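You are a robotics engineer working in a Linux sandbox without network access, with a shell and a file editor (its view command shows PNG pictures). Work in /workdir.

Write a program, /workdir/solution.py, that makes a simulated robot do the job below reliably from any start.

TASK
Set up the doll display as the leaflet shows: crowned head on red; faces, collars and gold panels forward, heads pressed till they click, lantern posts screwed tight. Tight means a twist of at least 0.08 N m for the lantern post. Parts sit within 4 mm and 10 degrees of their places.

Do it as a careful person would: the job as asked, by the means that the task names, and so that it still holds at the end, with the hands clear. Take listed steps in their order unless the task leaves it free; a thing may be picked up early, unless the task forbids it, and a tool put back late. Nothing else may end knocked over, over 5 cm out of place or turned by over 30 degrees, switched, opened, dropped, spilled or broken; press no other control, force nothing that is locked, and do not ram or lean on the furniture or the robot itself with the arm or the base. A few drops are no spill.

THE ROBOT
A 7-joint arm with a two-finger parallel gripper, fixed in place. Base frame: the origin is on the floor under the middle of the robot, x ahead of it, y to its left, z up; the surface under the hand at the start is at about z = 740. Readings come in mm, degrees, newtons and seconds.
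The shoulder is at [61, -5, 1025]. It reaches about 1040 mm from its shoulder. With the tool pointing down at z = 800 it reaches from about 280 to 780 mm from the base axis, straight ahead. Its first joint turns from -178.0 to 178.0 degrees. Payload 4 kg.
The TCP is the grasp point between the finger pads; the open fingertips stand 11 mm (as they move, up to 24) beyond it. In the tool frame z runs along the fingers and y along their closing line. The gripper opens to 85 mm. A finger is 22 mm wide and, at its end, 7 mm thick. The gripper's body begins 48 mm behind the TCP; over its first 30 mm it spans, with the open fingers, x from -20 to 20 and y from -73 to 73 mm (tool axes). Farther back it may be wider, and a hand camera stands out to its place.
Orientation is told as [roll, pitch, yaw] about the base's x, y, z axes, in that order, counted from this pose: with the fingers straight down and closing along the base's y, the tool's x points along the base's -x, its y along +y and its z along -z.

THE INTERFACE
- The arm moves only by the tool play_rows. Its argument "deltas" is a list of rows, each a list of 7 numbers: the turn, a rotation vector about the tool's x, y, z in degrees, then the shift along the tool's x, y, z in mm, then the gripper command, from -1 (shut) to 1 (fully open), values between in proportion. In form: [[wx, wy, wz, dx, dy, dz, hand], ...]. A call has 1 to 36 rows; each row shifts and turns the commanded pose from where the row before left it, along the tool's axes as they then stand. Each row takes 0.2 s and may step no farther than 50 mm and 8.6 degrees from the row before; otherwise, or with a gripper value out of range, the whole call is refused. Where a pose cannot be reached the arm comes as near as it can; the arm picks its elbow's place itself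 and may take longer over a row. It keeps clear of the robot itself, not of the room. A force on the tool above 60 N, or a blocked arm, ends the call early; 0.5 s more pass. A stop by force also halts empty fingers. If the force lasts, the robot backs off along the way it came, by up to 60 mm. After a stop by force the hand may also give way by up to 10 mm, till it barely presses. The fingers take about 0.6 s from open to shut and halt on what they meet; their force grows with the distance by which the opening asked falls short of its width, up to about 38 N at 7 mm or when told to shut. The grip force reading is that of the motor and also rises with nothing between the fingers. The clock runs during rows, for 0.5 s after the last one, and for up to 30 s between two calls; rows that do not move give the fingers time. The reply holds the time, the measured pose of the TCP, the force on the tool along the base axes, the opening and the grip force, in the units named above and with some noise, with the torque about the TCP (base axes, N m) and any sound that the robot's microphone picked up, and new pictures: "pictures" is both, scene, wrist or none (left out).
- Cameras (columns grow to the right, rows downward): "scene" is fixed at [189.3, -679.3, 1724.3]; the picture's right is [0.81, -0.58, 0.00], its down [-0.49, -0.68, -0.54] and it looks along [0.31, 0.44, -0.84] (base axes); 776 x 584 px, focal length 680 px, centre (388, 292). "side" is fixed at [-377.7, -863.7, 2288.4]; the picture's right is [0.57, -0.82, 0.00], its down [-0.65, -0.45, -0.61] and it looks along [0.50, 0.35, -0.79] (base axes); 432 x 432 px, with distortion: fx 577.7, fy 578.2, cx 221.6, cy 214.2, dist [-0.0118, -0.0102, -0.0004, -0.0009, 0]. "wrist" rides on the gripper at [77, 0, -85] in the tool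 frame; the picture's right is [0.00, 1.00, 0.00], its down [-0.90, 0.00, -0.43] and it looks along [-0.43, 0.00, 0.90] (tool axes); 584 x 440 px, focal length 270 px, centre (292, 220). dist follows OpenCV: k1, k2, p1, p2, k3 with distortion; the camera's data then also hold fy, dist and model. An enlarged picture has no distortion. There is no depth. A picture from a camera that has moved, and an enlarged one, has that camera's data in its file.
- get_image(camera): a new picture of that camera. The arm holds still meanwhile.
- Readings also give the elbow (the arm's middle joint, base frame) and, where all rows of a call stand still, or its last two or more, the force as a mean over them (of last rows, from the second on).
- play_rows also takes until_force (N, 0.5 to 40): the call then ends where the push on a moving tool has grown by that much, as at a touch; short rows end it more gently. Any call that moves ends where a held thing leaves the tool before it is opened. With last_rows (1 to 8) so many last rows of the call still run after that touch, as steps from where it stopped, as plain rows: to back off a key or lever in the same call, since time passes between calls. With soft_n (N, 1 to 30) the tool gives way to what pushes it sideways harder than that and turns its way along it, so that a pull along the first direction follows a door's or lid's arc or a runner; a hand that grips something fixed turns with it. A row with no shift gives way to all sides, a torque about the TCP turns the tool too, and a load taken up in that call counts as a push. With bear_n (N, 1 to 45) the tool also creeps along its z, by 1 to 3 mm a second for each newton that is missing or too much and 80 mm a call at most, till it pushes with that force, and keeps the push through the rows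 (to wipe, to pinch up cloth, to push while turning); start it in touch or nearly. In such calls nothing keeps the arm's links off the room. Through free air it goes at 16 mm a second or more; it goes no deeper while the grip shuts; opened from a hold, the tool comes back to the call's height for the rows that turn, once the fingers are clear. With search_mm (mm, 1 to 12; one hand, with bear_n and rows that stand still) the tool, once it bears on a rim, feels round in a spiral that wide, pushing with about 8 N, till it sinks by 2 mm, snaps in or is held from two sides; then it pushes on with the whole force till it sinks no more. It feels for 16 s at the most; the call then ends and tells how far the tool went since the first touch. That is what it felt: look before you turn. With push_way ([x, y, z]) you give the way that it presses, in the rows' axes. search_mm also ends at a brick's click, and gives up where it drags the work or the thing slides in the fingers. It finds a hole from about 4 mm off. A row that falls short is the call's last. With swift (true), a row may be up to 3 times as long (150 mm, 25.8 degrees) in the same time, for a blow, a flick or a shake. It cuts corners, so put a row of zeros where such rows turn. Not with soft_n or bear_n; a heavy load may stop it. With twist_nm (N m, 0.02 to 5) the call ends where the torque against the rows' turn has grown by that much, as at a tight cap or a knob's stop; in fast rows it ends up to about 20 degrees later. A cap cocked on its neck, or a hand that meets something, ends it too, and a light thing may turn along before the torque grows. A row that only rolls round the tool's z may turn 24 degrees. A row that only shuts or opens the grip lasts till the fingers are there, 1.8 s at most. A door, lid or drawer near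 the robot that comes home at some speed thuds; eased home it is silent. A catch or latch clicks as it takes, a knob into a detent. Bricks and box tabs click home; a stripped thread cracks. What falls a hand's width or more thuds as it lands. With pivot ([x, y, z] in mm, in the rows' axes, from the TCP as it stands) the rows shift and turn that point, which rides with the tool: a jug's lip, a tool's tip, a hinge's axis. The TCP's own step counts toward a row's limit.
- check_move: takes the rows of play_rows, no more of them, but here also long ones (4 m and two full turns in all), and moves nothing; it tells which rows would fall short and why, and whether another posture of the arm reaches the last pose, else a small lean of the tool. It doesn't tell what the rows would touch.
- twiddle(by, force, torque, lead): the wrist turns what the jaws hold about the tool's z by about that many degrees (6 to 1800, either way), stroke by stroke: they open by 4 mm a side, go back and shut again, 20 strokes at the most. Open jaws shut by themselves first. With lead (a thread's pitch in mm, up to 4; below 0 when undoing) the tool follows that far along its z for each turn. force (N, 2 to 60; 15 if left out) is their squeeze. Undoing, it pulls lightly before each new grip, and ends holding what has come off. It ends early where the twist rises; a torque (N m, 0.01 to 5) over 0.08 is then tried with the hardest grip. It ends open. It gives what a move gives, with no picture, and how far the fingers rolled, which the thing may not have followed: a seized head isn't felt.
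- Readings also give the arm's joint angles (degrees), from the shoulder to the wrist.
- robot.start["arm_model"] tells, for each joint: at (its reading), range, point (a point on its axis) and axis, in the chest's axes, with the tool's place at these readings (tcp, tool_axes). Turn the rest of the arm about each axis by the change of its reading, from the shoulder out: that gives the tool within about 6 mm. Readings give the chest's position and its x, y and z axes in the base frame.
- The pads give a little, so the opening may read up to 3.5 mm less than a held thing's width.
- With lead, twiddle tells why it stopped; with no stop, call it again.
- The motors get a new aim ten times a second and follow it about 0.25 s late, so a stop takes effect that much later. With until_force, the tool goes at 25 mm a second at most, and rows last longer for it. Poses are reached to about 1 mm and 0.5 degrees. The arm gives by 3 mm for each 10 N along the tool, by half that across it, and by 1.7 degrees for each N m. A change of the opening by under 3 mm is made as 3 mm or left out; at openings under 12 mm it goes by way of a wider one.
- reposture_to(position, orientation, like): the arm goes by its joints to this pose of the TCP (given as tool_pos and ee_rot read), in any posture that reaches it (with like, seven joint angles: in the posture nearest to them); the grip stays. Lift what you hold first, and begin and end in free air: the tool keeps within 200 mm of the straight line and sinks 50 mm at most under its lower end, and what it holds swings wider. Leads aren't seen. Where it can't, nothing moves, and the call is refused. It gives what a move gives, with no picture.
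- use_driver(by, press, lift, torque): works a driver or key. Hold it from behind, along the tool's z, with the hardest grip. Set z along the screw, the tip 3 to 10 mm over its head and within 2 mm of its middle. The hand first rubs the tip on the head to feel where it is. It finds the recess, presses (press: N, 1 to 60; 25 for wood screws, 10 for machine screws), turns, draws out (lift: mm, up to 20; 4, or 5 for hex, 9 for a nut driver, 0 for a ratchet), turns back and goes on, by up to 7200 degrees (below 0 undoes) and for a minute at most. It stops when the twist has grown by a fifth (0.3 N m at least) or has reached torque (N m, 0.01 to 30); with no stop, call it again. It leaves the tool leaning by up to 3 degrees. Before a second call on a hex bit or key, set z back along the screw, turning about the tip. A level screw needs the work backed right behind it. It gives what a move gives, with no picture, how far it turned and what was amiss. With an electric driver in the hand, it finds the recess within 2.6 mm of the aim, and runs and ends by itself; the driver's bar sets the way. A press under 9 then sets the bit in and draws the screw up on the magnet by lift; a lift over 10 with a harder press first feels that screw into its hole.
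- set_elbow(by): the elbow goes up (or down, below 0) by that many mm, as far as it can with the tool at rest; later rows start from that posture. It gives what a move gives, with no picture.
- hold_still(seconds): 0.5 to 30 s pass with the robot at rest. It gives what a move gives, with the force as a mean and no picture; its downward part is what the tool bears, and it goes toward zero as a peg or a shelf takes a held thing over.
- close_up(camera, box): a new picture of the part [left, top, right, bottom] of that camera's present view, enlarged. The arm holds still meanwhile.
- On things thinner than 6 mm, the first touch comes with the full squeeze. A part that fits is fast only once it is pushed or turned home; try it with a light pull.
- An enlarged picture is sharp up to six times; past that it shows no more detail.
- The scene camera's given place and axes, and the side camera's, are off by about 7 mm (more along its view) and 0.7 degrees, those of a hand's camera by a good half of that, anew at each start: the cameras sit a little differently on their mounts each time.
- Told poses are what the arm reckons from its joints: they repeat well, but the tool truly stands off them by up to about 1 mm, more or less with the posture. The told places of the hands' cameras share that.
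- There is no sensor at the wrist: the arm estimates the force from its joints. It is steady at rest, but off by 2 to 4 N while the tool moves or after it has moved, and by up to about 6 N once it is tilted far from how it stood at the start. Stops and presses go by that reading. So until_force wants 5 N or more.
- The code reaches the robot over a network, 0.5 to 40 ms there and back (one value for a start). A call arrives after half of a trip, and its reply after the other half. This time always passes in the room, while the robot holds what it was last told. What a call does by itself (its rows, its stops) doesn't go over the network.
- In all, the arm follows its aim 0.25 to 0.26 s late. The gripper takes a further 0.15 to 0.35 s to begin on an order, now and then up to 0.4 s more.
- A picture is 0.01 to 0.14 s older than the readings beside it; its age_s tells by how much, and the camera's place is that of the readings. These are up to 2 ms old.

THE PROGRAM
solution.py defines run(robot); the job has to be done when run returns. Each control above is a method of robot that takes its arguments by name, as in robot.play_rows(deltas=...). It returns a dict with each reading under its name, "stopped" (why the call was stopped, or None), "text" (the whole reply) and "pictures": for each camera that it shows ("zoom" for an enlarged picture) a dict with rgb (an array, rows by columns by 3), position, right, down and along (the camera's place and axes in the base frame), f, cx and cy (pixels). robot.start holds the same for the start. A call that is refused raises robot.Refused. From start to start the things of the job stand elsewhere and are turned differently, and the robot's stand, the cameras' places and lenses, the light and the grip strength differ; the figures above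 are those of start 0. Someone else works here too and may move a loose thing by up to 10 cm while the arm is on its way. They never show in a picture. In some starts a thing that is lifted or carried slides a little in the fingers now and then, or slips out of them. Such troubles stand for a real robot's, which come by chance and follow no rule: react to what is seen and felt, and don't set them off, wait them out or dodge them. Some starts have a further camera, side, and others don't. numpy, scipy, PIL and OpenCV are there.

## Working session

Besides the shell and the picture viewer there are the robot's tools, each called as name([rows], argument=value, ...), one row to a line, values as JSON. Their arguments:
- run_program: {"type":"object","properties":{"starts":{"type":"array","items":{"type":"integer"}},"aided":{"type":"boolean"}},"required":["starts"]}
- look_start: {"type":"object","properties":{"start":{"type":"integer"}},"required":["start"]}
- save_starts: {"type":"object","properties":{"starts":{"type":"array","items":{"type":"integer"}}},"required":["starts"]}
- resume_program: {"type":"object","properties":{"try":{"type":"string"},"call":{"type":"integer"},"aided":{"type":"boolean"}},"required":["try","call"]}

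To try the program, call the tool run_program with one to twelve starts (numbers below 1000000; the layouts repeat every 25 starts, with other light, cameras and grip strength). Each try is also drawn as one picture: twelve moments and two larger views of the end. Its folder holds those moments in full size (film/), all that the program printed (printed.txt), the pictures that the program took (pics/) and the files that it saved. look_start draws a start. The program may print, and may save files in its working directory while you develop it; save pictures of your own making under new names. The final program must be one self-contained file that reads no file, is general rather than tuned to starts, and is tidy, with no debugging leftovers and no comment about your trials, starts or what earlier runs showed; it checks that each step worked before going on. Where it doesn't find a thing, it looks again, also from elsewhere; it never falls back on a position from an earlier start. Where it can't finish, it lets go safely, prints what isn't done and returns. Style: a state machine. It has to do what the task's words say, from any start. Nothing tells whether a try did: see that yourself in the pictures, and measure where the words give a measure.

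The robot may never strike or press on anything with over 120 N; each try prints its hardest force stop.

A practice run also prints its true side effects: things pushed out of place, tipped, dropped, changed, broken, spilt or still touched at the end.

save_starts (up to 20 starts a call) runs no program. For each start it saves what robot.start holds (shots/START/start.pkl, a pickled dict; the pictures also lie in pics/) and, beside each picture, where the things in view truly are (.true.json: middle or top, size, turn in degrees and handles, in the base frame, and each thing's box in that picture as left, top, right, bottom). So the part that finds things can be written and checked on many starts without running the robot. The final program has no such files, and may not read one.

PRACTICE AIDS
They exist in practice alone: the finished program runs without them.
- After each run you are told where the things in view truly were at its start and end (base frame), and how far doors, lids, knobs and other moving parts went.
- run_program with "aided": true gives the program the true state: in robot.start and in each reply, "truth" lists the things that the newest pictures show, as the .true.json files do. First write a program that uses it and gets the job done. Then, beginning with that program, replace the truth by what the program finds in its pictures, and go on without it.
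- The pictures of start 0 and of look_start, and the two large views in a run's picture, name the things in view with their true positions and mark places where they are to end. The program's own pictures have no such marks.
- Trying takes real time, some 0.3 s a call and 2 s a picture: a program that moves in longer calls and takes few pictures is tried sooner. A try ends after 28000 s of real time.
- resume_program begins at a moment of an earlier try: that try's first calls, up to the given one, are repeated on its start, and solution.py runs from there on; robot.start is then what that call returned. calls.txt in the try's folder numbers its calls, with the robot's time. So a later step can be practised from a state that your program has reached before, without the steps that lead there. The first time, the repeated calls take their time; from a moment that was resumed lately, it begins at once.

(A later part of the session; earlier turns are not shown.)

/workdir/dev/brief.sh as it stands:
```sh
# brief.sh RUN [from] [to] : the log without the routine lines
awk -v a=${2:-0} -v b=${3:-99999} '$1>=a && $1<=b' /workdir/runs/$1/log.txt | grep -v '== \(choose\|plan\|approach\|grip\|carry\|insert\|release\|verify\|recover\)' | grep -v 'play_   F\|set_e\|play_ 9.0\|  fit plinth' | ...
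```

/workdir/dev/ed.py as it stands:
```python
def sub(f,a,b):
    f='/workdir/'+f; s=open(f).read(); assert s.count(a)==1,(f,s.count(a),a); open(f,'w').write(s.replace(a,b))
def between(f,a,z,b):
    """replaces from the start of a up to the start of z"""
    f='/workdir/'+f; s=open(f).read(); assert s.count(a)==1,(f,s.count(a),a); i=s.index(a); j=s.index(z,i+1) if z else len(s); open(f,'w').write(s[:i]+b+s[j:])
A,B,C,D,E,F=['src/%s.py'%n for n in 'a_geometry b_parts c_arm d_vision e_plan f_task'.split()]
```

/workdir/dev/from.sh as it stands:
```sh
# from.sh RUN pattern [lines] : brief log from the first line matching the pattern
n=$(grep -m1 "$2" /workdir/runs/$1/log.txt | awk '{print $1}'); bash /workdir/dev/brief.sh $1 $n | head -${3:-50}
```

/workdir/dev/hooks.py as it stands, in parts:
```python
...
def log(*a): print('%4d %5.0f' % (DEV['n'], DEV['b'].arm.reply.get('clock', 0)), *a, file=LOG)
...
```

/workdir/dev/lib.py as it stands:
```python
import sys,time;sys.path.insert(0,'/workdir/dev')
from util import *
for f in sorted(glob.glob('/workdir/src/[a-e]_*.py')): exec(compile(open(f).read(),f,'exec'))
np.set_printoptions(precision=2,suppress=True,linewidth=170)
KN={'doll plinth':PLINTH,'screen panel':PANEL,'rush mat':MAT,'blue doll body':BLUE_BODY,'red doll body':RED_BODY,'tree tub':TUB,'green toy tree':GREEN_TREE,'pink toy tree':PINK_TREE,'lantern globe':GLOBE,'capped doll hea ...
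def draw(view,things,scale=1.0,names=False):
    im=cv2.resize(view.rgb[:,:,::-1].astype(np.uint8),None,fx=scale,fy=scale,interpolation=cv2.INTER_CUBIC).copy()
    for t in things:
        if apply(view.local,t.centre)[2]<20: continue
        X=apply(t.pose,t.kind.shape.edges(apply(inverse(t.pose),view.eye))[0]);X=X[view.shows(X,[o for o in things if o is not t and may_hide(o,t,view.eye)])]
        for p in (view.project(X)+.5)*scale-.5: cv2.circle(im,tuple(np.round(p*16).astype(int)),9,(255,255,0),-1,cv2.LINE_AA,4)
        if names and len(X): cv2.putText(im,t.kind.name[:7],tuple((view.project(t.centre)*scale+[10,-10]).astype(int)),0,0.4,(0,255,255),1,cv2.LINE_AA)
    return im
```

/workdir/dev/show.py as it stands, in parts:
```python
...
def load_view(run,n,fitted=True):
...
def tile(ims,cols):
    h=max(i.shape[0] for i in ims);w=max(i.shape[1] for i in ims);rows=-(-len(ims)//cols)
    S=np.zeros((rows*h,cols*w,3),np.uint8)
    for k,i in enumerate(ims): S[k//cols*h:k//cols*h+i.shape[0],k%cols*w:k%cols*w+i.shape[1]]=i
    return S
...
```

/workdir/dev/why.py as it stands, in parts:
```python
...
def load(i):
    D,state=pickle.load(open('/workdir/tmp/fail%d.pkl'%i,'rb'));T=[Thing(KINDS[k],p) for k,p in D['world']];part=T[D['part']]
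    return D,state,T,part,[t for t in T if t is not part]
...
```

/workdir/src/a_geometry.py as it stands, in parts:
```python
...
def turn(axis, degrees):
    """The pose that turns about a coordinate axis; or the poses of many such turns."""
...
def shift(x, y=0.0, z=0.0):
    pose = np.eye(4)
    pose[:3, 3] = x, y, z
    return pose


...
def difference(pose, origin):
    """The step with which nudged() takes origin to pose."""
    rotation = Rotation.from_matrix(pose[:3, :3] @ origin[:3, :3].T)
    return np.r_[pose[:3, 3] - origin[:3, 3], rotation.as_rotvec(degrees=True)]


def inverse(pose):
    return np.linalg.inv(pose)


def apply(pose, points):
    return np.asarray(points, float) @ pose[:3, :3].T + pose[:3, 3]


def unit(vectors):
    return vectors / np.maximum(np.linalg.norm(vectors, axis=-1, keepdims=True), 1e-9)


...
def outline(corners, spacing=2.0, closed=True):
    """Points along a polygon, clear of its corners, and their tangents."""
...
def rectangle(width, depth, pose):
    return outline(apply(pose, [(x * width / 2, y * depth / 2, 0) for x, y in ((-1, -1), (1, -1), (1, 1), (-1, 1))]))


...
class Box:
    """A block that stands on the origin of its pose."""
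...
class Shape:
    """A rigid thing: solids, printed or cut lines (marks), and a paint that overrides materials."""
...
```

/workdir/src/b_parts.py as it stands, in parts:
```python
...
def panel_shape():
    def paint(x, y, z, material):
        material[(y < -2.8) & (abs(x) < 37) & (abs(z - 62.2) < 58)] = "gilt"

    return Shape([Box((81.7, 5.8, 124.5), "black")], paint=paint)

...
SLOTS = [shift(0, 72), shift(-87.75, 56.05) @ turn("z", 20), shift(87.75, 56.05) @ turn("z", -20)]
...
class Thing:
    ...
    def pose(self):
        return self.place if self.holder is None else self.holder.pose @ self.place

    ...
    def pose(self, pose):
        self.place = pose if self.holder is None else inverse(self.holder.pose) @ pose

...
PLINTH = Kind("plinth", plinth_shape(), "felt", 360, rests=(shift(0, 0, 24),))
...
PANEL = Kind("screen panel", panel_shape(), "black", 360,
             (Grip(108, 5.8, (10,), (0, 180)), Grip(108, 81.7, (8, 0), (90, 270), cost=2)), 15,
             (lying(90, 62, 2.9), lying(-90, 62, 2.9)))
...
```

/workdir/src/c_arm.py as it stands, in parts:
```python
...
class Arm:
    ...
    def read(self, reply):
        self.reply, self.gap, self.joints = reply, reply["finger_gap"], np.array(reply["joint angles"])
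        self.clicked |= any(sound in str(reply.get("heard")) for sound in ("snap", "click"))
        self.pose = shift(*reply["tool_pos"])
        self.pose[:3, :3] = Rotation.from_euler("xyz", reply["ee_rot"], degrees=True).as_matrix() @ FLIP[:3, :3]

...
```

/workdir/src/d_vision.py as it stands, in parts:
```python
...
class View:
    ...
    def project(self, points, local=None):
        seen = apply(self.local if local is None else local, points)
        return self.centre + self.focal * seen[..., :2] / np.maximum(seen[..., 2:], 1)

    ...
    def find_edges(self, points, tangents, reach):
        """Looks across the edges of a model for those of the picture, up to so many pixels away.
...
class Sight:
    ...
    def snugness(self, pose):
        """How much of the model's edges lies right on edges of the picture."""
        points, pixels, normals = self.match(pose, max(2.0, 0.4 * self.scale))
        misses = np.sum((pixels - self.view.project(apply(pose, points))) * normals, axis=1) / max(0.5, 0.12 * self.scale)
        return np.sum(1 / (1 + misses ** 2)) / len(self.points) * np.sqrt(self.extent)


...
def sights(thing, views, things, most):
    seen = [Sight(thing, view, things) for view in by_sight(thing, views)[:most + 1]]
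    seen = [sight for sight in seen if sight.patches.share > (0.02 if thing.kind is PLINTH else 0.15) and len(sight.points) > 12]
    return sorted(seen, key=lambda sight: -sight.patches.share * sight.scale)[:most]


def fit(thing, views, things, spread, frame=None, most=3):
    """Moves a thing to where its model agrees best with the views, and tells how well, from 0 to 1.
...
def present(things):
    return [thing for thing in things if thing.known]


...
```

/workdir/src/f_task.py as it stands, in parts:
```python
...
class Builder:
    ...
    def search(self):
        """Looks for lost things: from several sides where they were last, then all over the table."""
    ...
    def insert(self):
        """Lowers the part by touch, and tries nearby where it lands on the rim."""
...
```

View /tmp/s.png

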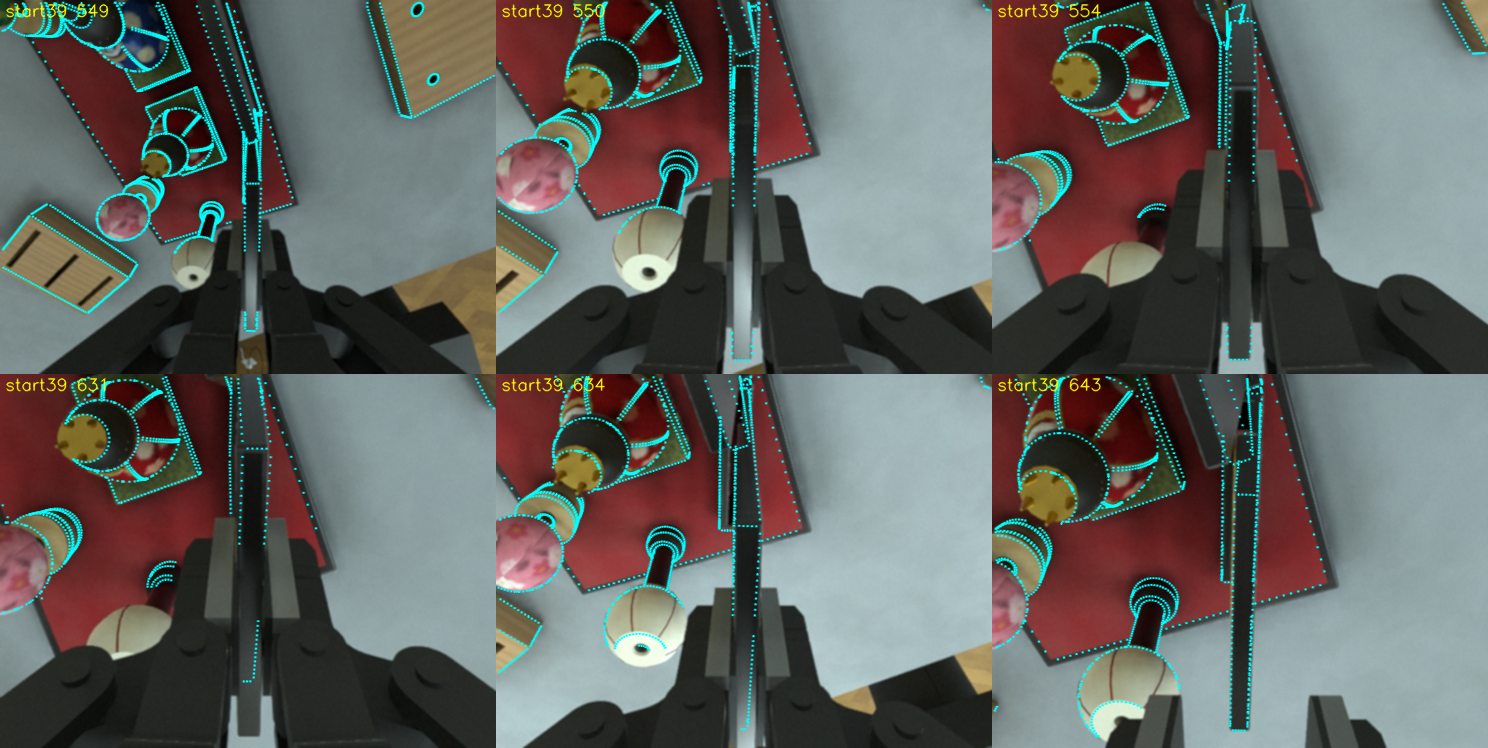

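```bash
cd /workdir && for r in 0 31 48 44 27; do echo "--- $r"; grep "fit_held screen" runs/025_start$r/log.txt | head -7 | sed 's/fit_held screen panel//; s/view \[[0-9]*\] moved//; s/  */ /g'; done; echo; for r in 0 39 31 48 44 27; do grep "fit_held" runs/025_start$r/log.txt | grep -v screen | python3 -c "
import sys,re
for l in sys.stdin:
    v=[float(x) for x in l.split('moved')[1].strip()[1:-1].split()];q=float(re.search('q=([0-9.]+)',l).group(1))
    if max(map(abs,v[:3]))>2.2 or max(map(abs,v[3:]))>3.5 or q<.5: print($r,l.split()[0],' '.join(l.split()[3:6]),v)"; done
```

```text
--- 0
 452 728 q=0.81 [ 0.4 -0.8 0.2 0.4 -0. -0.1]
 471 750 q=0.77 [ 0. 0.4 0.2 -0.2 0.1 -0.2]
 491 774 q=0.76 [-0.6 0.7 0.3 -0.3 -0.6 -0. ]
--- 31
 495 808 q=0.75 [-2.7 0.2 -0.7 -0. -1.5 -0.2]
 516 835 q=0.67 [-7.8 4.1 15.8 -1.7 -1.6 -0.1]
 519 838 q=0.68 [-44.6 -2.1 -18.6 1. -24.6 -0.2]
 522 846 q=0.77 [11.2 -0.1 8.6 0. 8. 0.2]
 541 870 q=0.71 [-4.1 0.6 0.4 -0.3 -2.2 -0.4]
 584 918 q=0.77 [-3.3 0.2 0.1 -0.1 -1.8 0.1]
 630 969 q=0.83 [-0.6 -0.3 -0.5 0.2 -0.4 -0. ]
--- 48
 706 1206 q=0.8 [ 0.2 0.1 1.2 0.1 0.3 -0.3]
 728 1235 q=0.82 [13.3 0.9 -5.1 -0.2 7.5 0. ]
 731 1238 q=0.79 [ 0.2 0.2 -0.2 -0. -0. -0.1]
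 743 1251 q=0.81 [ 1.6 -0. 0. 0.1 0.6 0.2]
 755 1264 q=0.84 [ 1.6 0.2 -0.1 -0.1 0.5 -0.1]
 777 1294 q=0.73 [-0.8 -0.1 0.1 0.2 -0.2 -0.2]
 816 1323 q=0.79 [-35.9 -1.1 -2.9 0.5 -20.7 -0.5]
--- 44
 500 823 q=0.68 [-2.5 -0. -0.1 0.1 -1.3 -0.3]
 519 848 q=0.71 [ 0.4 -0.3 -0. 0.1 0.1 0.2]
 539 874 q=0.63 [-3.5 3.4 0.1 -1.7 -2. 0. ]
--- 27
 502 819 q=0.77 [-14.3 -0.3 0.8 0.3 -6.1 -0.2]
 514 833 q=0.78 [-3.3 0. -1.1 0.2 -1.6 -0.3]
 526 847 q=0.78 [-0.3 1.5 -0. -0.8 -0.1 0.5]
 538 860 q=0.78 [ 1.4 -0.1 1. -0. 0.8 0.1]
 550 874 q=0.78 [-2. -3.3 -1.2 1.5 -1. -0. ]
 561 887 q=0.8 [ 3.1 1.2 1.3 -0.7 1.6 0. ]
 572 900 q=0.76 [-1.1 0.7 -1.2 0. -0.7 -0.6]

0 94 lantern post q=0.61 [0.8, -0.1, 2.8, 0.2, -1.5, -0.3]
39 451 lantern globe q=0.48 [-0.4, -0.1, 0.3, -0.3, 0.0, 0.1]
44 444 lantern globe q=0.44 [-0.1, 0.2, 0.3, -0.1, 0.1, -0.0]
27 326 red body q=1.0 [-1.8, 0.5, 2.3, -0.3, 0.5, -3.0]
```

```bash
cd /workdir && bash dev/from.sh 025_start27 "plan screen" 30 | tail -29; cd dev;  python show.py 025_start27 3 0.85 501 502r 514r 025_start31 516r 516 025_start48 728r
```

```text
 492 806 plan plinth w 5.8 gaps (18.8, 27.8) cost 1.2 tilt 15 15 cpu 0.0
 494 809 best_fit rack q=0.58 [1.2 0 0 0 0 -0.3]
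 495 809 pinpoint screen panel q=0.77 [-0.3 0.1 0 0 0 0.6]
 501 819 best_fit plinth q=0.66 [-0.3 0.1 0 0 0 -0.5]
 502 819 fit_held screen panel q=0.77 [-14.3 -0.3 0.8 0.3 -6.1 -0.2]
 505 822 7.0 [3. 0.8 13.4 0.2 -2.9 -0.3] F [-0.8, -1.3, -0.1] gap 6.0 
 507 825 7.0 [0.7 0.4 7.2 0.2 -0.2 0.1] F [-1.1, -2.2, 2.3] gap 6.0 
 508 827 7.0 [1. 0.3 7.2 0.2 -0.2 0.1] F [-1.1, -2.3, 2.1] gap 6.0 
 509 828 12.0 [0.7 0.1 7.1 0.1 0 0.1] F [-1.3, -1.4, 1.8] gap 6.0 
 510 831 !! Trouble('it did not go into its place') 
 511 832 plan plinth w 5.8 gaps (27.8, 27.8) cost 0.8 tilt 21 21 cpu 0.0
 513 833 best_fit plinth q=0.68 [-0.1 0.1 0 0 0 0 ]
 514 833 fit_held screen panel q=0.78 [-3.3 0 -1.1 0.2 -1.6 -0.3]
 517 836 7.0 [2.8 0.3 13.3 -0.1 -3. -0.1] F [0.3, -2.6, -1.4] gap 6.0 
 519 840 7.0 [0.1 0.5 6. 0.1 0.1 0.1] F [0.4, -2.3, -0.1] gap 6.0 
 520 841 7.0 [0.5 0.6 6. 0.1 0.1 0 ] F [-0.8, -2.7, 0.1] gap 6.0 
 521 842 12.0 [1. 0.2 5.7 0.1 0 0 ] F [-1.0, -3.2, -0.5] gap 6.0 
 522 845 !! Trouble('it did not go into its place') 
 523 846 plan plinth w 5.8 gaps (27.8, 27.8) cost 0.9 tilt 23 23 cpu 0.0
 525 847 best_fit plinth q=0.73 [0.5 -0.3 0 0 0 0.3]
 526 847 fit_held screen panel q=0.78 [-0.3 1.5 0 -0.8 -0.1 0.5]
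 529 850 7.0 [-3. 1.3 14.6 -0.1 3.1 -0.3] F [0.2, -2.5, 2.3] gap 6.0 
 531 853 7.0 [-0.3 0.4 5.8 -0.1 0.3 -0.1] F [0.6, -2.1, -1.4] gap 6.0 
 532 855 7.0 [0.3 0.5 5.7 -0.1 0.2 -0.1] F [0.6, -2.2, -0.3] gap 6.0 
 533 856 12.0 [1.2 0.5 5.9 -0.2 0 -0.2] F [-0.4, -1.5, 0.1] gap 6.0 
 534 858 !! Trouble('it did not go into its place') 
 535 859 plan plinth w 5.8 gaps (27.8, 27.8) cost 1.0 tilt 23 23 cpu 0.0
 537 860 best_fit plinth q=0.71 [-0.6 -0.2 0 0 0 0 ]
 538 860 fit_held screen panel q=0.78 [1.4 -0.1 1. 0 0.8 0.1]
```

View /tmp/s.png

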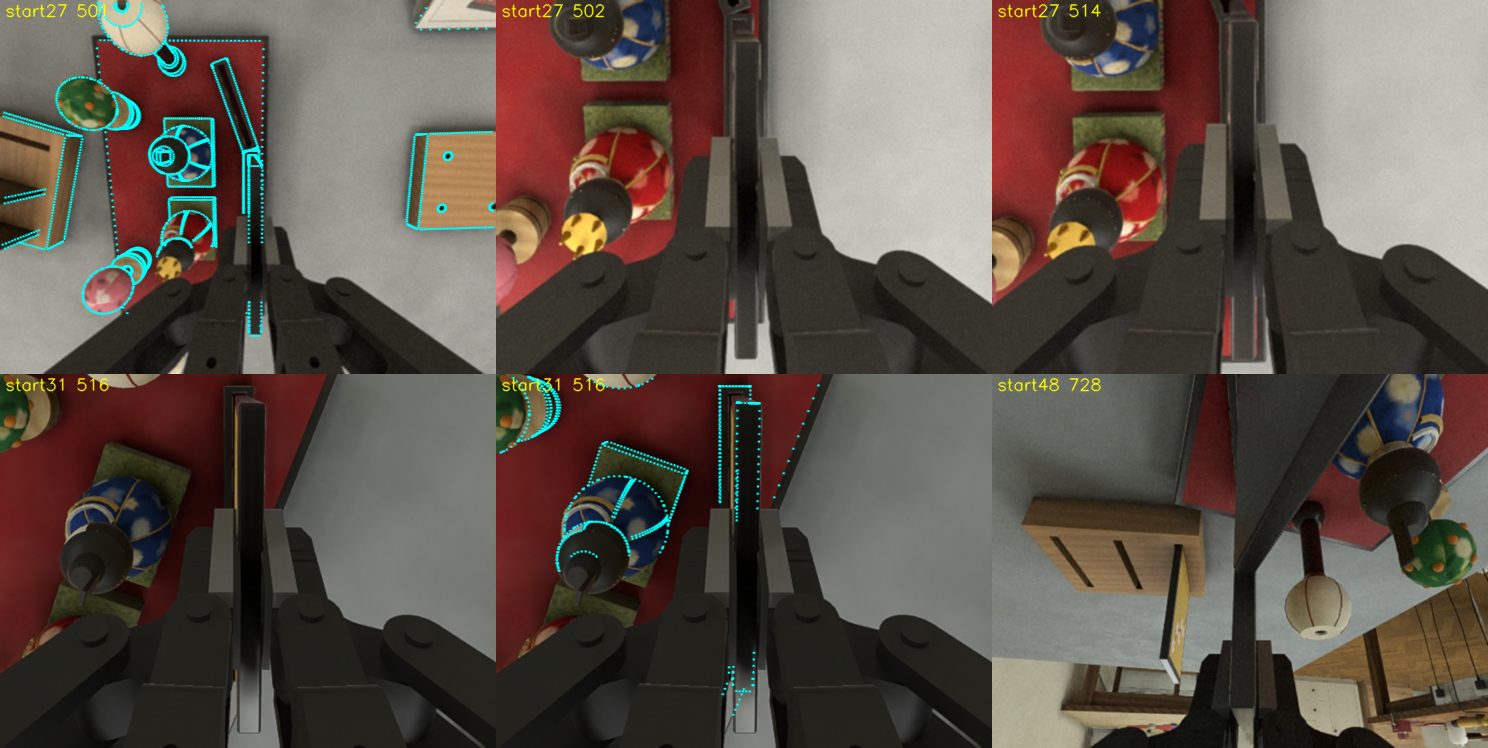

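```bash
cd /workdir && for r in 0 39 31 44 48; do grep " fit screen" runs/025_start$r/log.txt | awk '{print $1}' | tr '\n' ' '; echo; done; cd dev; cat > t_pan.py <<'E'
from show import *
import re
for r in (0,39,31,44,48):
    run='025_start%d'%r
    for l in open('/workdir/runs/%s/log.txt'%run):
        if ' fit screen' in l:
            n=int(l.split()[0]);v,T=load_view(run,n);t=v.fitted[0];v,T=load_view(run,n,False);T=present(T)
            t=min([o for o in T if o.kind is PANEL],key=lambda o:np.linalg.norm(o.centre-t.centre));seat=t.pose
            face=abs(unit(v.eye-t.centre)@seat[:3,1]);out=[]
            for sp in ((1.5,1,1.5,1.5,1.5,1),(6,1,5,1.5,7,1),(6,1,5,1.5,7,1)):
                t.pose=seat;q=fit(t,[v],T,sp,seat@shift(0,0,62));s=sights(t,[v],T,1)
                out.append('q%.2f s%.1f %s'%(q,s[0].snugness(t.pose) if s else 0,np.round(difference(inverse(seat@shift(0,0,62))@t.pose@shift(0,0,62),np.eye(4))[[0,1,2,4]]).astype(int).tolist()))
            print(r,n,'x%d'%t.place[0,3],'face %.2f'%face,*out,sep=' | ')
E
python t_pan.py
```

```text
460 480 500 510 511 512 
519 539 643 653 655 658 661 662 
504 531 865 875 876 878 881 884 
508 528 570 591 592 593 595 598 
714 717 763 767 786 796 797 799 802 805 
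0 | 460 | x3 | face 0.01 | q0.83 s6.6 [-1, -2, 0, 0] | q0.83 s5.1 [3, -3, -2, -2] | q0.84 s6.6 [2, -3, -2, -1]
0 | 480 | x-91 | face 0.02 | q0.88 s5.5 [0, -1, 0, 0] | q0.86 s5.0 [-2, -1, 2, 2] | q0.85 s4.7 [-3, -1, 3, 2]
0 | 500 | x88 | face 0.01 | q0.78 s5.5 [-1, 0, 0, 0] | q0.69 s5.6 [-7, 1, -1, -10] | q0.69 s5.5 [-9, 1, -1, -8]
0 | 510 | x2 | face 0.24 | q0.47 s5.3 [2, -1, 0, -1] | q0.79 s7.5 [-2, -1, -12, 0] | q0.85 s8.4 [2, -1, -12, 0]
0 | 511 | x-89 | face 0.26 | q0.78 s6.4 [-1, -2, -1, 0] | q0.75 s6.4 [-1, 0, -7, 0] | q0.74 s6.2 [-1, 0, -7, 0]
0 | 512 | x90 | face 0.27 | q0.76 s7.3 [0, -2, -1, 0] | q0.77 s5.2 [2, 0, -3, -1] | q0.75 s5.4 [2, 0, -3, -1]
39 | 519 | x5 | face 0.00 | q0.79 s5.5 [0, -1, 0, 0] | q0.62 s2.7 [7, 0, -4, -6] | q0.79 s5.7 [3, 0, -2, -2]
39 | 539 | x-90 | face 0.00 | q0.84 s6.1 [2, 1, 0, -1] | q0.74 s3.7 [-1, 0, 1, 2] | q0.77 s3.9 [-1, 0, 1, 2]
39 | 643 | x96 | face 0.01 | q0.88 s4.8 [0, 1, -1, -1] | q0.81 s5.3 [-2, 1, -3, -10] | q0.81 s5.4 [-2, 1, -3, -10]
39 | 653 | x-5 | face 0.18 | q0.77 s5.9 [-1, -3, -1, 1] | q0.74 s5.3 [-5, -1, -9, 3] | q0.71 s5.4 [-3, -2, -8, 2]
39 | 655 | x-9 | face 0.18 | q0.75 s5.7 [-1, -3, -1, 1] | q0.74 s4.7 [-5, -2, -11, 3] | q0.74 s4.7 [-6, -1, -11, 3]
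39 | 658 | x-1 | face 0.02 | q0.66 s5.9 [0, 0, 0, 0] | q0.81 s6.6 [-1, -2, -6, -1] | q0.88 s6.4 [-1, -3, 0, 0]
39 | 661 | x-86 | face 0.27 | q0.70 s3.7 [0, -1, 0, -1] | q0.65 s4.8 [-4, 0, -4, 1] | q0.69 s3.7 [0, 0, -3, -1]
39 | 662 | x97 | face 0.15 | q0.58 s3.4 [-1, 0, 0, -2] | q0.78 s2.9 [-1, 1, -1, -10] | q0.81 s3.5 [-1, 1, -1, -10]
31 | 504 | x-3 | face 0.02 | q0.81 s5.8 [-1, -1, 0, 0] | q0.80 s5.3 [-2, -1, 1, 0] | q0.77 s6.2 [-2, 0, -1, 1]
31 | 531 | x-88 | face 0.01 | q0.60 s5.3 [0, 0, 0, 0] | q0.59 s6.6 [2, 0, 1, 3] | q0.58 s5.7 [2, 0, 2, 2]
31 | 865 | x87 | face 0.02 | q0.83 s7.8 [0, 2, 1, 0] | q0.83 s7.6 [-1, 2, 1, 0] | q0.84 s7.5 [-1, 2, 1, 0]
31 | 875 | x-3 | face 0.22 | q0.79 s7.8 [0, 0, 0, 0] | q0.69 s6.2 [-3, 0, -3, 1] | q0.68 s6.4 [-3, 0, -3, 1]
31 | 876 | x-80 | face 0.30 | q0.43 s2.3 [1, 1, 0, 0] | q0.44 s2.1 [8, 1, 0, 6] | q0.38 s1.5 [9, 0, 1, 0]
31 | 878 | x-80 | face 0.30 | q0.43 s2.3 [1, 1, 0, 0] | q0.41 s1.3 [8, 0, 0, 0] | q0.42 s1.3 [8, 0, 0, 0]
31 | 881 | x-89 | face 0.01 | q0.63 s4.3 [0, 1, 0, 0] | q0.61 s5.1 [3, 1, 0, 2] | q0.62 s4.1 [2, 1, 0, 3]
31 | 884 | x87 | face 0.18 | q0.81 s8.4 [0, 1, 0, 0] | q0.81 s8.5 [0, 1, -1, 0] | q0.81 s8.5 [0, 1, -1, 0]
44 | 508 | x1 | face 0.00 | q0.83 s5.3 [0, 0, 0, 0] | q0.80 s5.8 [0, 0, -1, -1] | q0.79 s5.9 [0, 0, -1, -1]
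44 | 528 | x-87 | face 0.00 | q0.78 s5.2 [0, 0, 0, 0] | q0.76 s5.0 [0, 0, 0, 0] | q0.77 s5.0 [0, 0, 0, 0]
44 | 570 | x95 | face 0.03 | q0.87 s5.4 [0, 1, 0, -1] | q0.83 s4.9 [4, 0, -3, -4] | q0.83 s4.9 [4, 0, -3, -4]
44 | 591 | x-3 | face 0.29 | q0.78 s7.7 [-1, -1, -1, 1] | q0.75 s6.7 [-3, -1, -4, 1] | q0.76 s6.7 [-3, -1, -4, 1]
44 | 592 | x-91 | face 0.36 | q0.75 s5.2 [-2, -1, -1, 1] | q0.76 s5.2 [-4, 0, -5, 0] | q0.77 s6.3 [-3, 0, -5, 0]
44 | 593 | x86 | face 0.26 | q0.78 s6.1 [1, -3, -1, 0] | q0.79 s7.3 [2, 0, -5, -1] | q0.70 s7.2 [-1, 0, -7, 1]
44 | 595 | x90 | face 0.26 | q0.76 s4.7 [0, -2, -1, 1] | q0.76 s7.2 [2, -1, -7, -1] | q0.74 s7.3 [2, -1, -7, -1]
44 | 598 | x90 | face 0.01 | q0.82 s7.0 [0, 1, 0, 0] | q0.80 s4.7 [0, 0, 0, -1] | q0.81 s4.6 [1, 0, 0, -2]
48 | 714 | x-1 | face 0.25 | q0.79 s7.4 [0, -1, -1, 0] | q0.73 s5.7 [0, 0, -2, -1] | q0.74 s6.0 [-1, 0, -1, 1]
48 | 717 | x0 | face 0.01 | q0.93 s6.6 [0, 0, -1, 0] | q0.93 s5.5 [0, 0, -1, 0] | q0.93 s5.8 [0, 0, -1, 0]
48 | 763 | x-87 | face 0.02 | q0.65 s3.2 [0, 2, 0, 0] | q0.72 s3.6 [3, 2, 3, 6] | q0.70 s3.5 [4, 2, 1, 4]
48 | 767 | x-77 | face 0.01 | q0.68 s3.6 [2, 1, 0, 2] | q0.75 s4.8 [10, 2, 2, 0] | q0.75 s4.5 [10, 2, 4, 0]
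48 | 786 | x86 | face 0.02 | q0.81 s6.0 [0, 0, 0, 0] | q0.77 s5.8 [0, 0, 0, 0] | q0.75 s5.9 [-1, 0, 1, 0]
48 | 796 | x0 | face 0.41 | q0.83 s7.5 [0, 3, 0, 0] | q0.79 s4.7 [0, 1, 3, 0] | q0.79 s6.1 [0, 2, 2, 0]
48 | 797 | x-80 | face 0.43 | q0.28 s1.1 [1, 1, 2, 0] | q0.71 s4.8 [-2, 1, 14, 14] | q0.40 s2.0 [9, 1, 7, 2]
48 | 799 | x-104 | face 0.43 | q0.27 s1.5 [1, 1, 2, 0] | q0.72 s4.7 [-2, 1, 14, 15] | q0.72 s4.6 [-2, 1, 14, 14]
48 | 802 | x-88 | face 0.03 | q0.66 s4.4 [1, 1, 0, 1] | q0.83 s4.3 [-5, 2, 5, 15] | q0.58 s2.8 [5, 2, 3, 6]
48 | 805 | x-91 | face 0.12 | q0.49 s2.7 [1, 1, 1, 1] | q0.60 s3.5 [0, 1, 3, 10] | q0.62 s2.1 [3, 2, 9, 8]
```

```bash
cd /workdir/dev && python - <<'E'
from show import *
ims=[]
for run,n in (('025_start0',510),('025_start44',595),('025_start48',796),('025_start39',662),('025_start31',876),('025_start48',797)):
    v,T=load_view(run,n,False);im=draw(v,[t for t in present(T) if t.kind in (PANEL,PLINTH)],0.85);cv2.putText(im,run[4:]+' '+str(n),(5,16),0,0.55,(0,255,255),1,cv2.LINE_AA);ims.append(im)
cv2.imwrite('/tmp/s.png',tile(ims,3))
E
```

```text
(no output)
```

View /tmp/s.png

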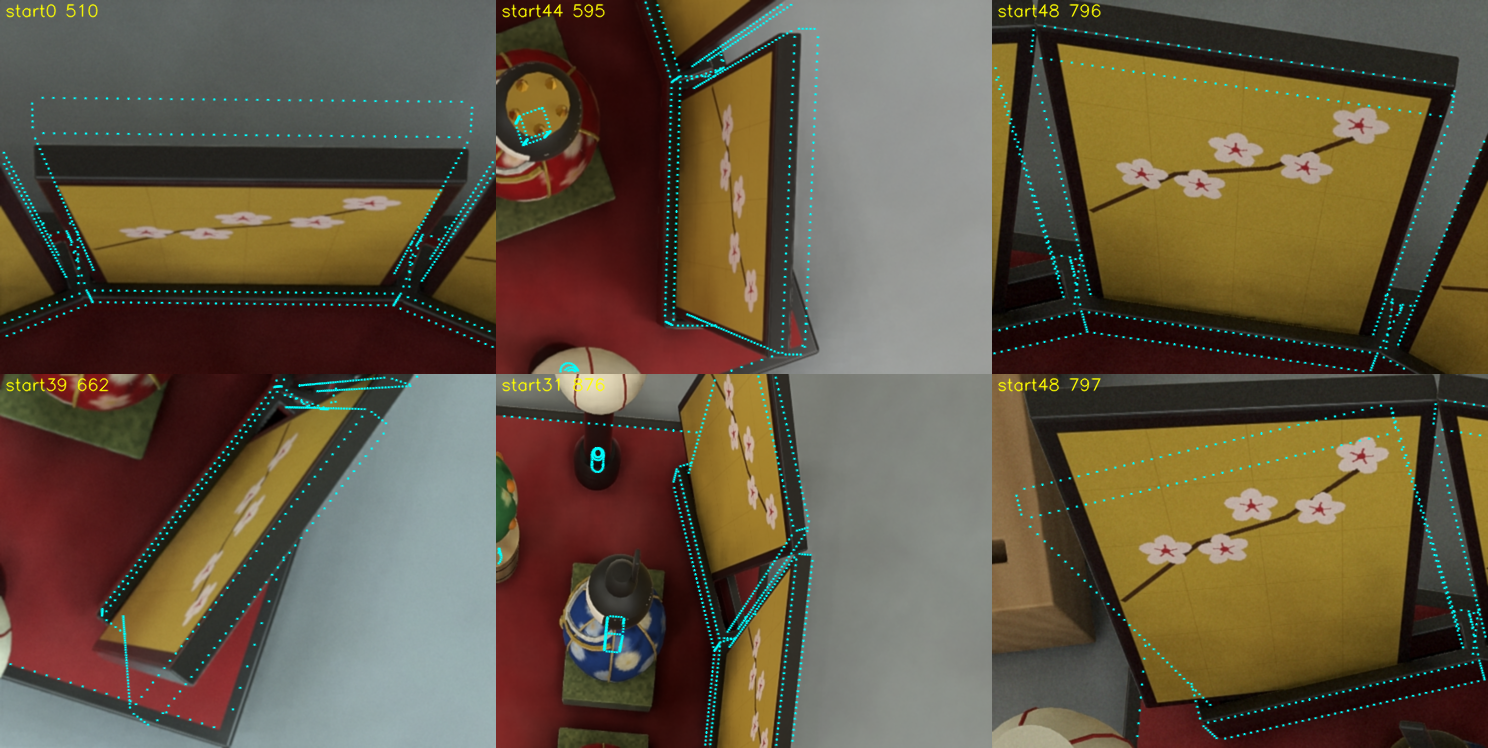

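```bash
cd /workdir/dev && cat > m_gilt.py <<'E'
from show import *
base=PANEL.shape
def shape(w,top): return Shape(base.solids,[rectangle(2*w,2*(top-62.25),shift(0,-2.95,62.25)@turn('x',90))],base.paint)
PANEL.shape=shape(37,120)
for run,n in (('025_start0',510),('025_start0',511),('025_start44',591),('025_start44',592),('025_start44',595),('025_start31',884)):
    v,T=load_view(run,n);t=v.fitted[0];v,T=load_view(run,n,False);T=present(T)
    t=min([o for o in T if o.kind is PANEL],key=lambda o:np.linalg.norm(o.centre-t.centre));seat=t.pose=T[0].pose@min(SLOTS,key=lambda s:np.linalg.norm(s[:3,3]-t.place[:3,3]))
    q=fit(t,[v],T,(1.5,1.5,1,2.5,1,.5),seat);q=fit(t,[v],T,(1,1,1,1,.5,.5),t.pose);out=[]
    for a,b in (((-37,70),(-37,115)),((37,70),(37,115)),((-30,120),(30,120)),((-40.85,70),(-40.85,115)),((40.85,70),(40.85,115))):
        P,Tn=outline([(a[0],-2.95,a[1]),(b[0],-2.95,b[1])],closed=False);d=np.array([1,0,0] if a[0]==b[0] else [0,0,1])
        W=apply(t.pose,P);f,px,nm=v.find_edges(W,Tn@t.pose[:3,:3].T,7)
        per=np.sum((v.project(apply(t.pose,P+d))-v.project(W))*nm,axis=1);out.append(np.median((np.sum((px-v.project(W))*nm,axis=1)/per+P@d)[f]) if f.any() else np.nan)
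    print(run,n,round(q,2),difference(inverse(seat)@t.pose,np.eye(4)),np.round(out,1))
E
python m_gilt.py
```

```text
025_start0 510 0.91 [-0.11 -2.28 -0.54  2.41  0.06  0.04] [-37.1  37.1 120.  -40.7  40.7]
025_start0 511 0.82 [-0.84 -1.91 -0.19  0.26  0.15  0.08] [-37.5  36.9 120.  -40.5  40.9]
025_start44 591 0.78 [-1.17 -2.83 -0.33  0.51  0.29  0.13] [-37.7  36.9 120.2 -40.8  40.9]
025_start44 592 0.76 [-2.11 -2.8  -0.18  0.48  0.31  0.44] [-37.6  37.  120.5   nan  41.3]
025_start44 595 0.79 [ 0.88 -3.38 -0.13  0.23  0.1   0.31] [-37.3  37.1 120.  -40.7  40.6]
025_start31 884 0.84 [-0.27 -1.47 -0.15 -2.45 -0.03 -0.09] [-37.1  37.2 119.9 -40.6  40.8]
```

```bash
cd /workdir && python - <<'E'
import sys;sys.path.insert(0,'dev')
from ed import *
sub(B,'''        material[(y < -2.8) & (abs(x) < 37) & (abs(z - 62.2) < 58)] = "gilt"

    return Shape([Box((81.7, 5.8, 124.5), "black")], paint=paint)''','''        material[(y < -2.8) & (abs(x) < 37.1) & (abs(z - 62.2) < 57.8)] = "gilt"

    return Shape([Box((81.7, 5.8, 124.5), "black")], [rectangle(74.2, 115.6, shift(0, -2.95, 62.2) @ turn("x", 90))], paint)''')
E
cd dev; cat > t_pl.py <<'E'
from show import *
for r in sys.argv[1:]:
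    F=[f for f in pickle.load(open('/workdir/runs/%s/v/fits.pkl'%r,'rb')) if f[1]=='plinth'];L=open('/workdir/runs/%s/log.txt'%r).read().split('\n');job={};cur=''
    for l in L:
        w=l.split()
        if len(w)>3 and w[2]=='==': cur=w[3][:2]+'.'+w[-1][:3]
        if w and w[0].isdigit(): job.setdefault(int(w[0]),cur)
    ref=[f[3] for f in F if job[f[0]]=='ca.hea'][0]
    print(r,*['%s%d(%.1f,%.1f)'%(job[f[0]],f[0],*(inverse(ref)@f[3])[:2,3]) for f in F if job[f[0]][:2] in('ca','in')][4:26])
E
python t_pl.py 025_start0 025_start39 025_start44 025_start27
```

```text
025_start0 ca.mat251(0.1,0.6) ca.mat270(0.1,0.1) ca.bod288(-0.3,0.6) ca.bod305(-0.3,0.3) ca.hea327(-0.0,0.0) ca.hea352(0.0,0.2) ca.glo374(0.1,-1.0) ca.glo390(0.1,0.6) ca.tre408(-0.4,0.2) ca.tre427(0.2,0.5) ca.pan451(-0.4,0.1) ca.pan470(-0.1,-0.0) ca.pan490(-0.6,1.1) in.pan503(0.0,2.6)
025_start39 ca.mat280(0.7,1.1) ca.mat297(1.4,0.7) ca.bod315(0.8,0.7) ca.bod336(1.0,0.5) ca.hea360(-0.0,0.0) ca.hea408(1.0,0.7) ca.glo432(0.2,0.7) ca.glo450(1.3,0.6) ca.tre470(0.3,0.8) ca.tre490(1.3,0.4) ca.pan509(0.8,0.4) ca.pan529(0.6,0.1) ca.pan549(1.4,-0.0) ca.pan553(1.0,0.8) ca.pan584(0.9,0.7) ca.pan630(0.5,1.6) ca.pan633(1.5,-0.7) in.pan646(0.6,1.5) in.pan660(0.8,2.0)
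025_start44 ca.mat277(1.6,0.1) ca.mat296(1.9,0.1) ca.bod314(1.7,-0.5) ca.bod332(1.8,0.0) ca.hea358(-0.0,0.0) ca.hea396(-0.7,-0.3) ca.glo424(1.5,-0.7) ca.glo443(1.9,-0.2) ca.tre461(1.4,0.4) ca.tre480(2.0,-0.4) ca.pan499(1.6,-0.3) ca.pan518(1.5,-0.6) ca.pan538(2.0,-0.9) in.pan573(1.0,2.7) in.glo583(1.0,2.7) in.tre589(1.3,3.7) in.pan600(1.3,0.5)
025_start27 ca.mat269(0.2,0.7) ca.mat288(0.4,0.5) ca.bod306(0.4,0.9) ca.bod325(0.7,0.5) ca.hea362(-0.0,0.0) ca.hea406(0.7,0.2) ca.glo428(0.2,0.7) ca.glo447(0.4,0.5) ca.tre464(0.5,1.0) ca.tre484(0.5,0.4) ca.pan501(0.4,-0.1) ca.pan513(0.5,-0.2) ca.pan525(-0.1,0.1) ca.pan537(0.6,0.3) ca.pan549(-0.0,0.1) ca.pan560(0.2,0.3) ca.pan571(-0.1,-0.1) ca.pan583(0.2,0.2) ca.pan594(0.2,0.5) ca.pan606(0.0,-0.0)
```

```bash
cd /workdir/dev && python - <<'E'
from show import *
ims=[]
for run,n in (('025_start0',503),('025_start44',589)):
    v,T=load_view(run,n);im=draw(v,[T[0]],2.6);c=(v.project(T[0].pose[:3,3])*2.6).astype(int);ims.append(im[max(c[1]-330,0):c[1]+330,max(c[0]-400,0):c[0]+400])
cv2.imwrite('/tmp/s.png',tile(ims,2))
E
```

```text
(no output)
```

```bash
cd /workdir && wc -l src/*.py
```

```text
  269 src/a_geometry.py
  289 src/b_parts.py
  145 src/c_arm.py
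  503 src/d_vision.py
  265 src/e_plan.py
  487 src/f_task.py
 1958 total
```

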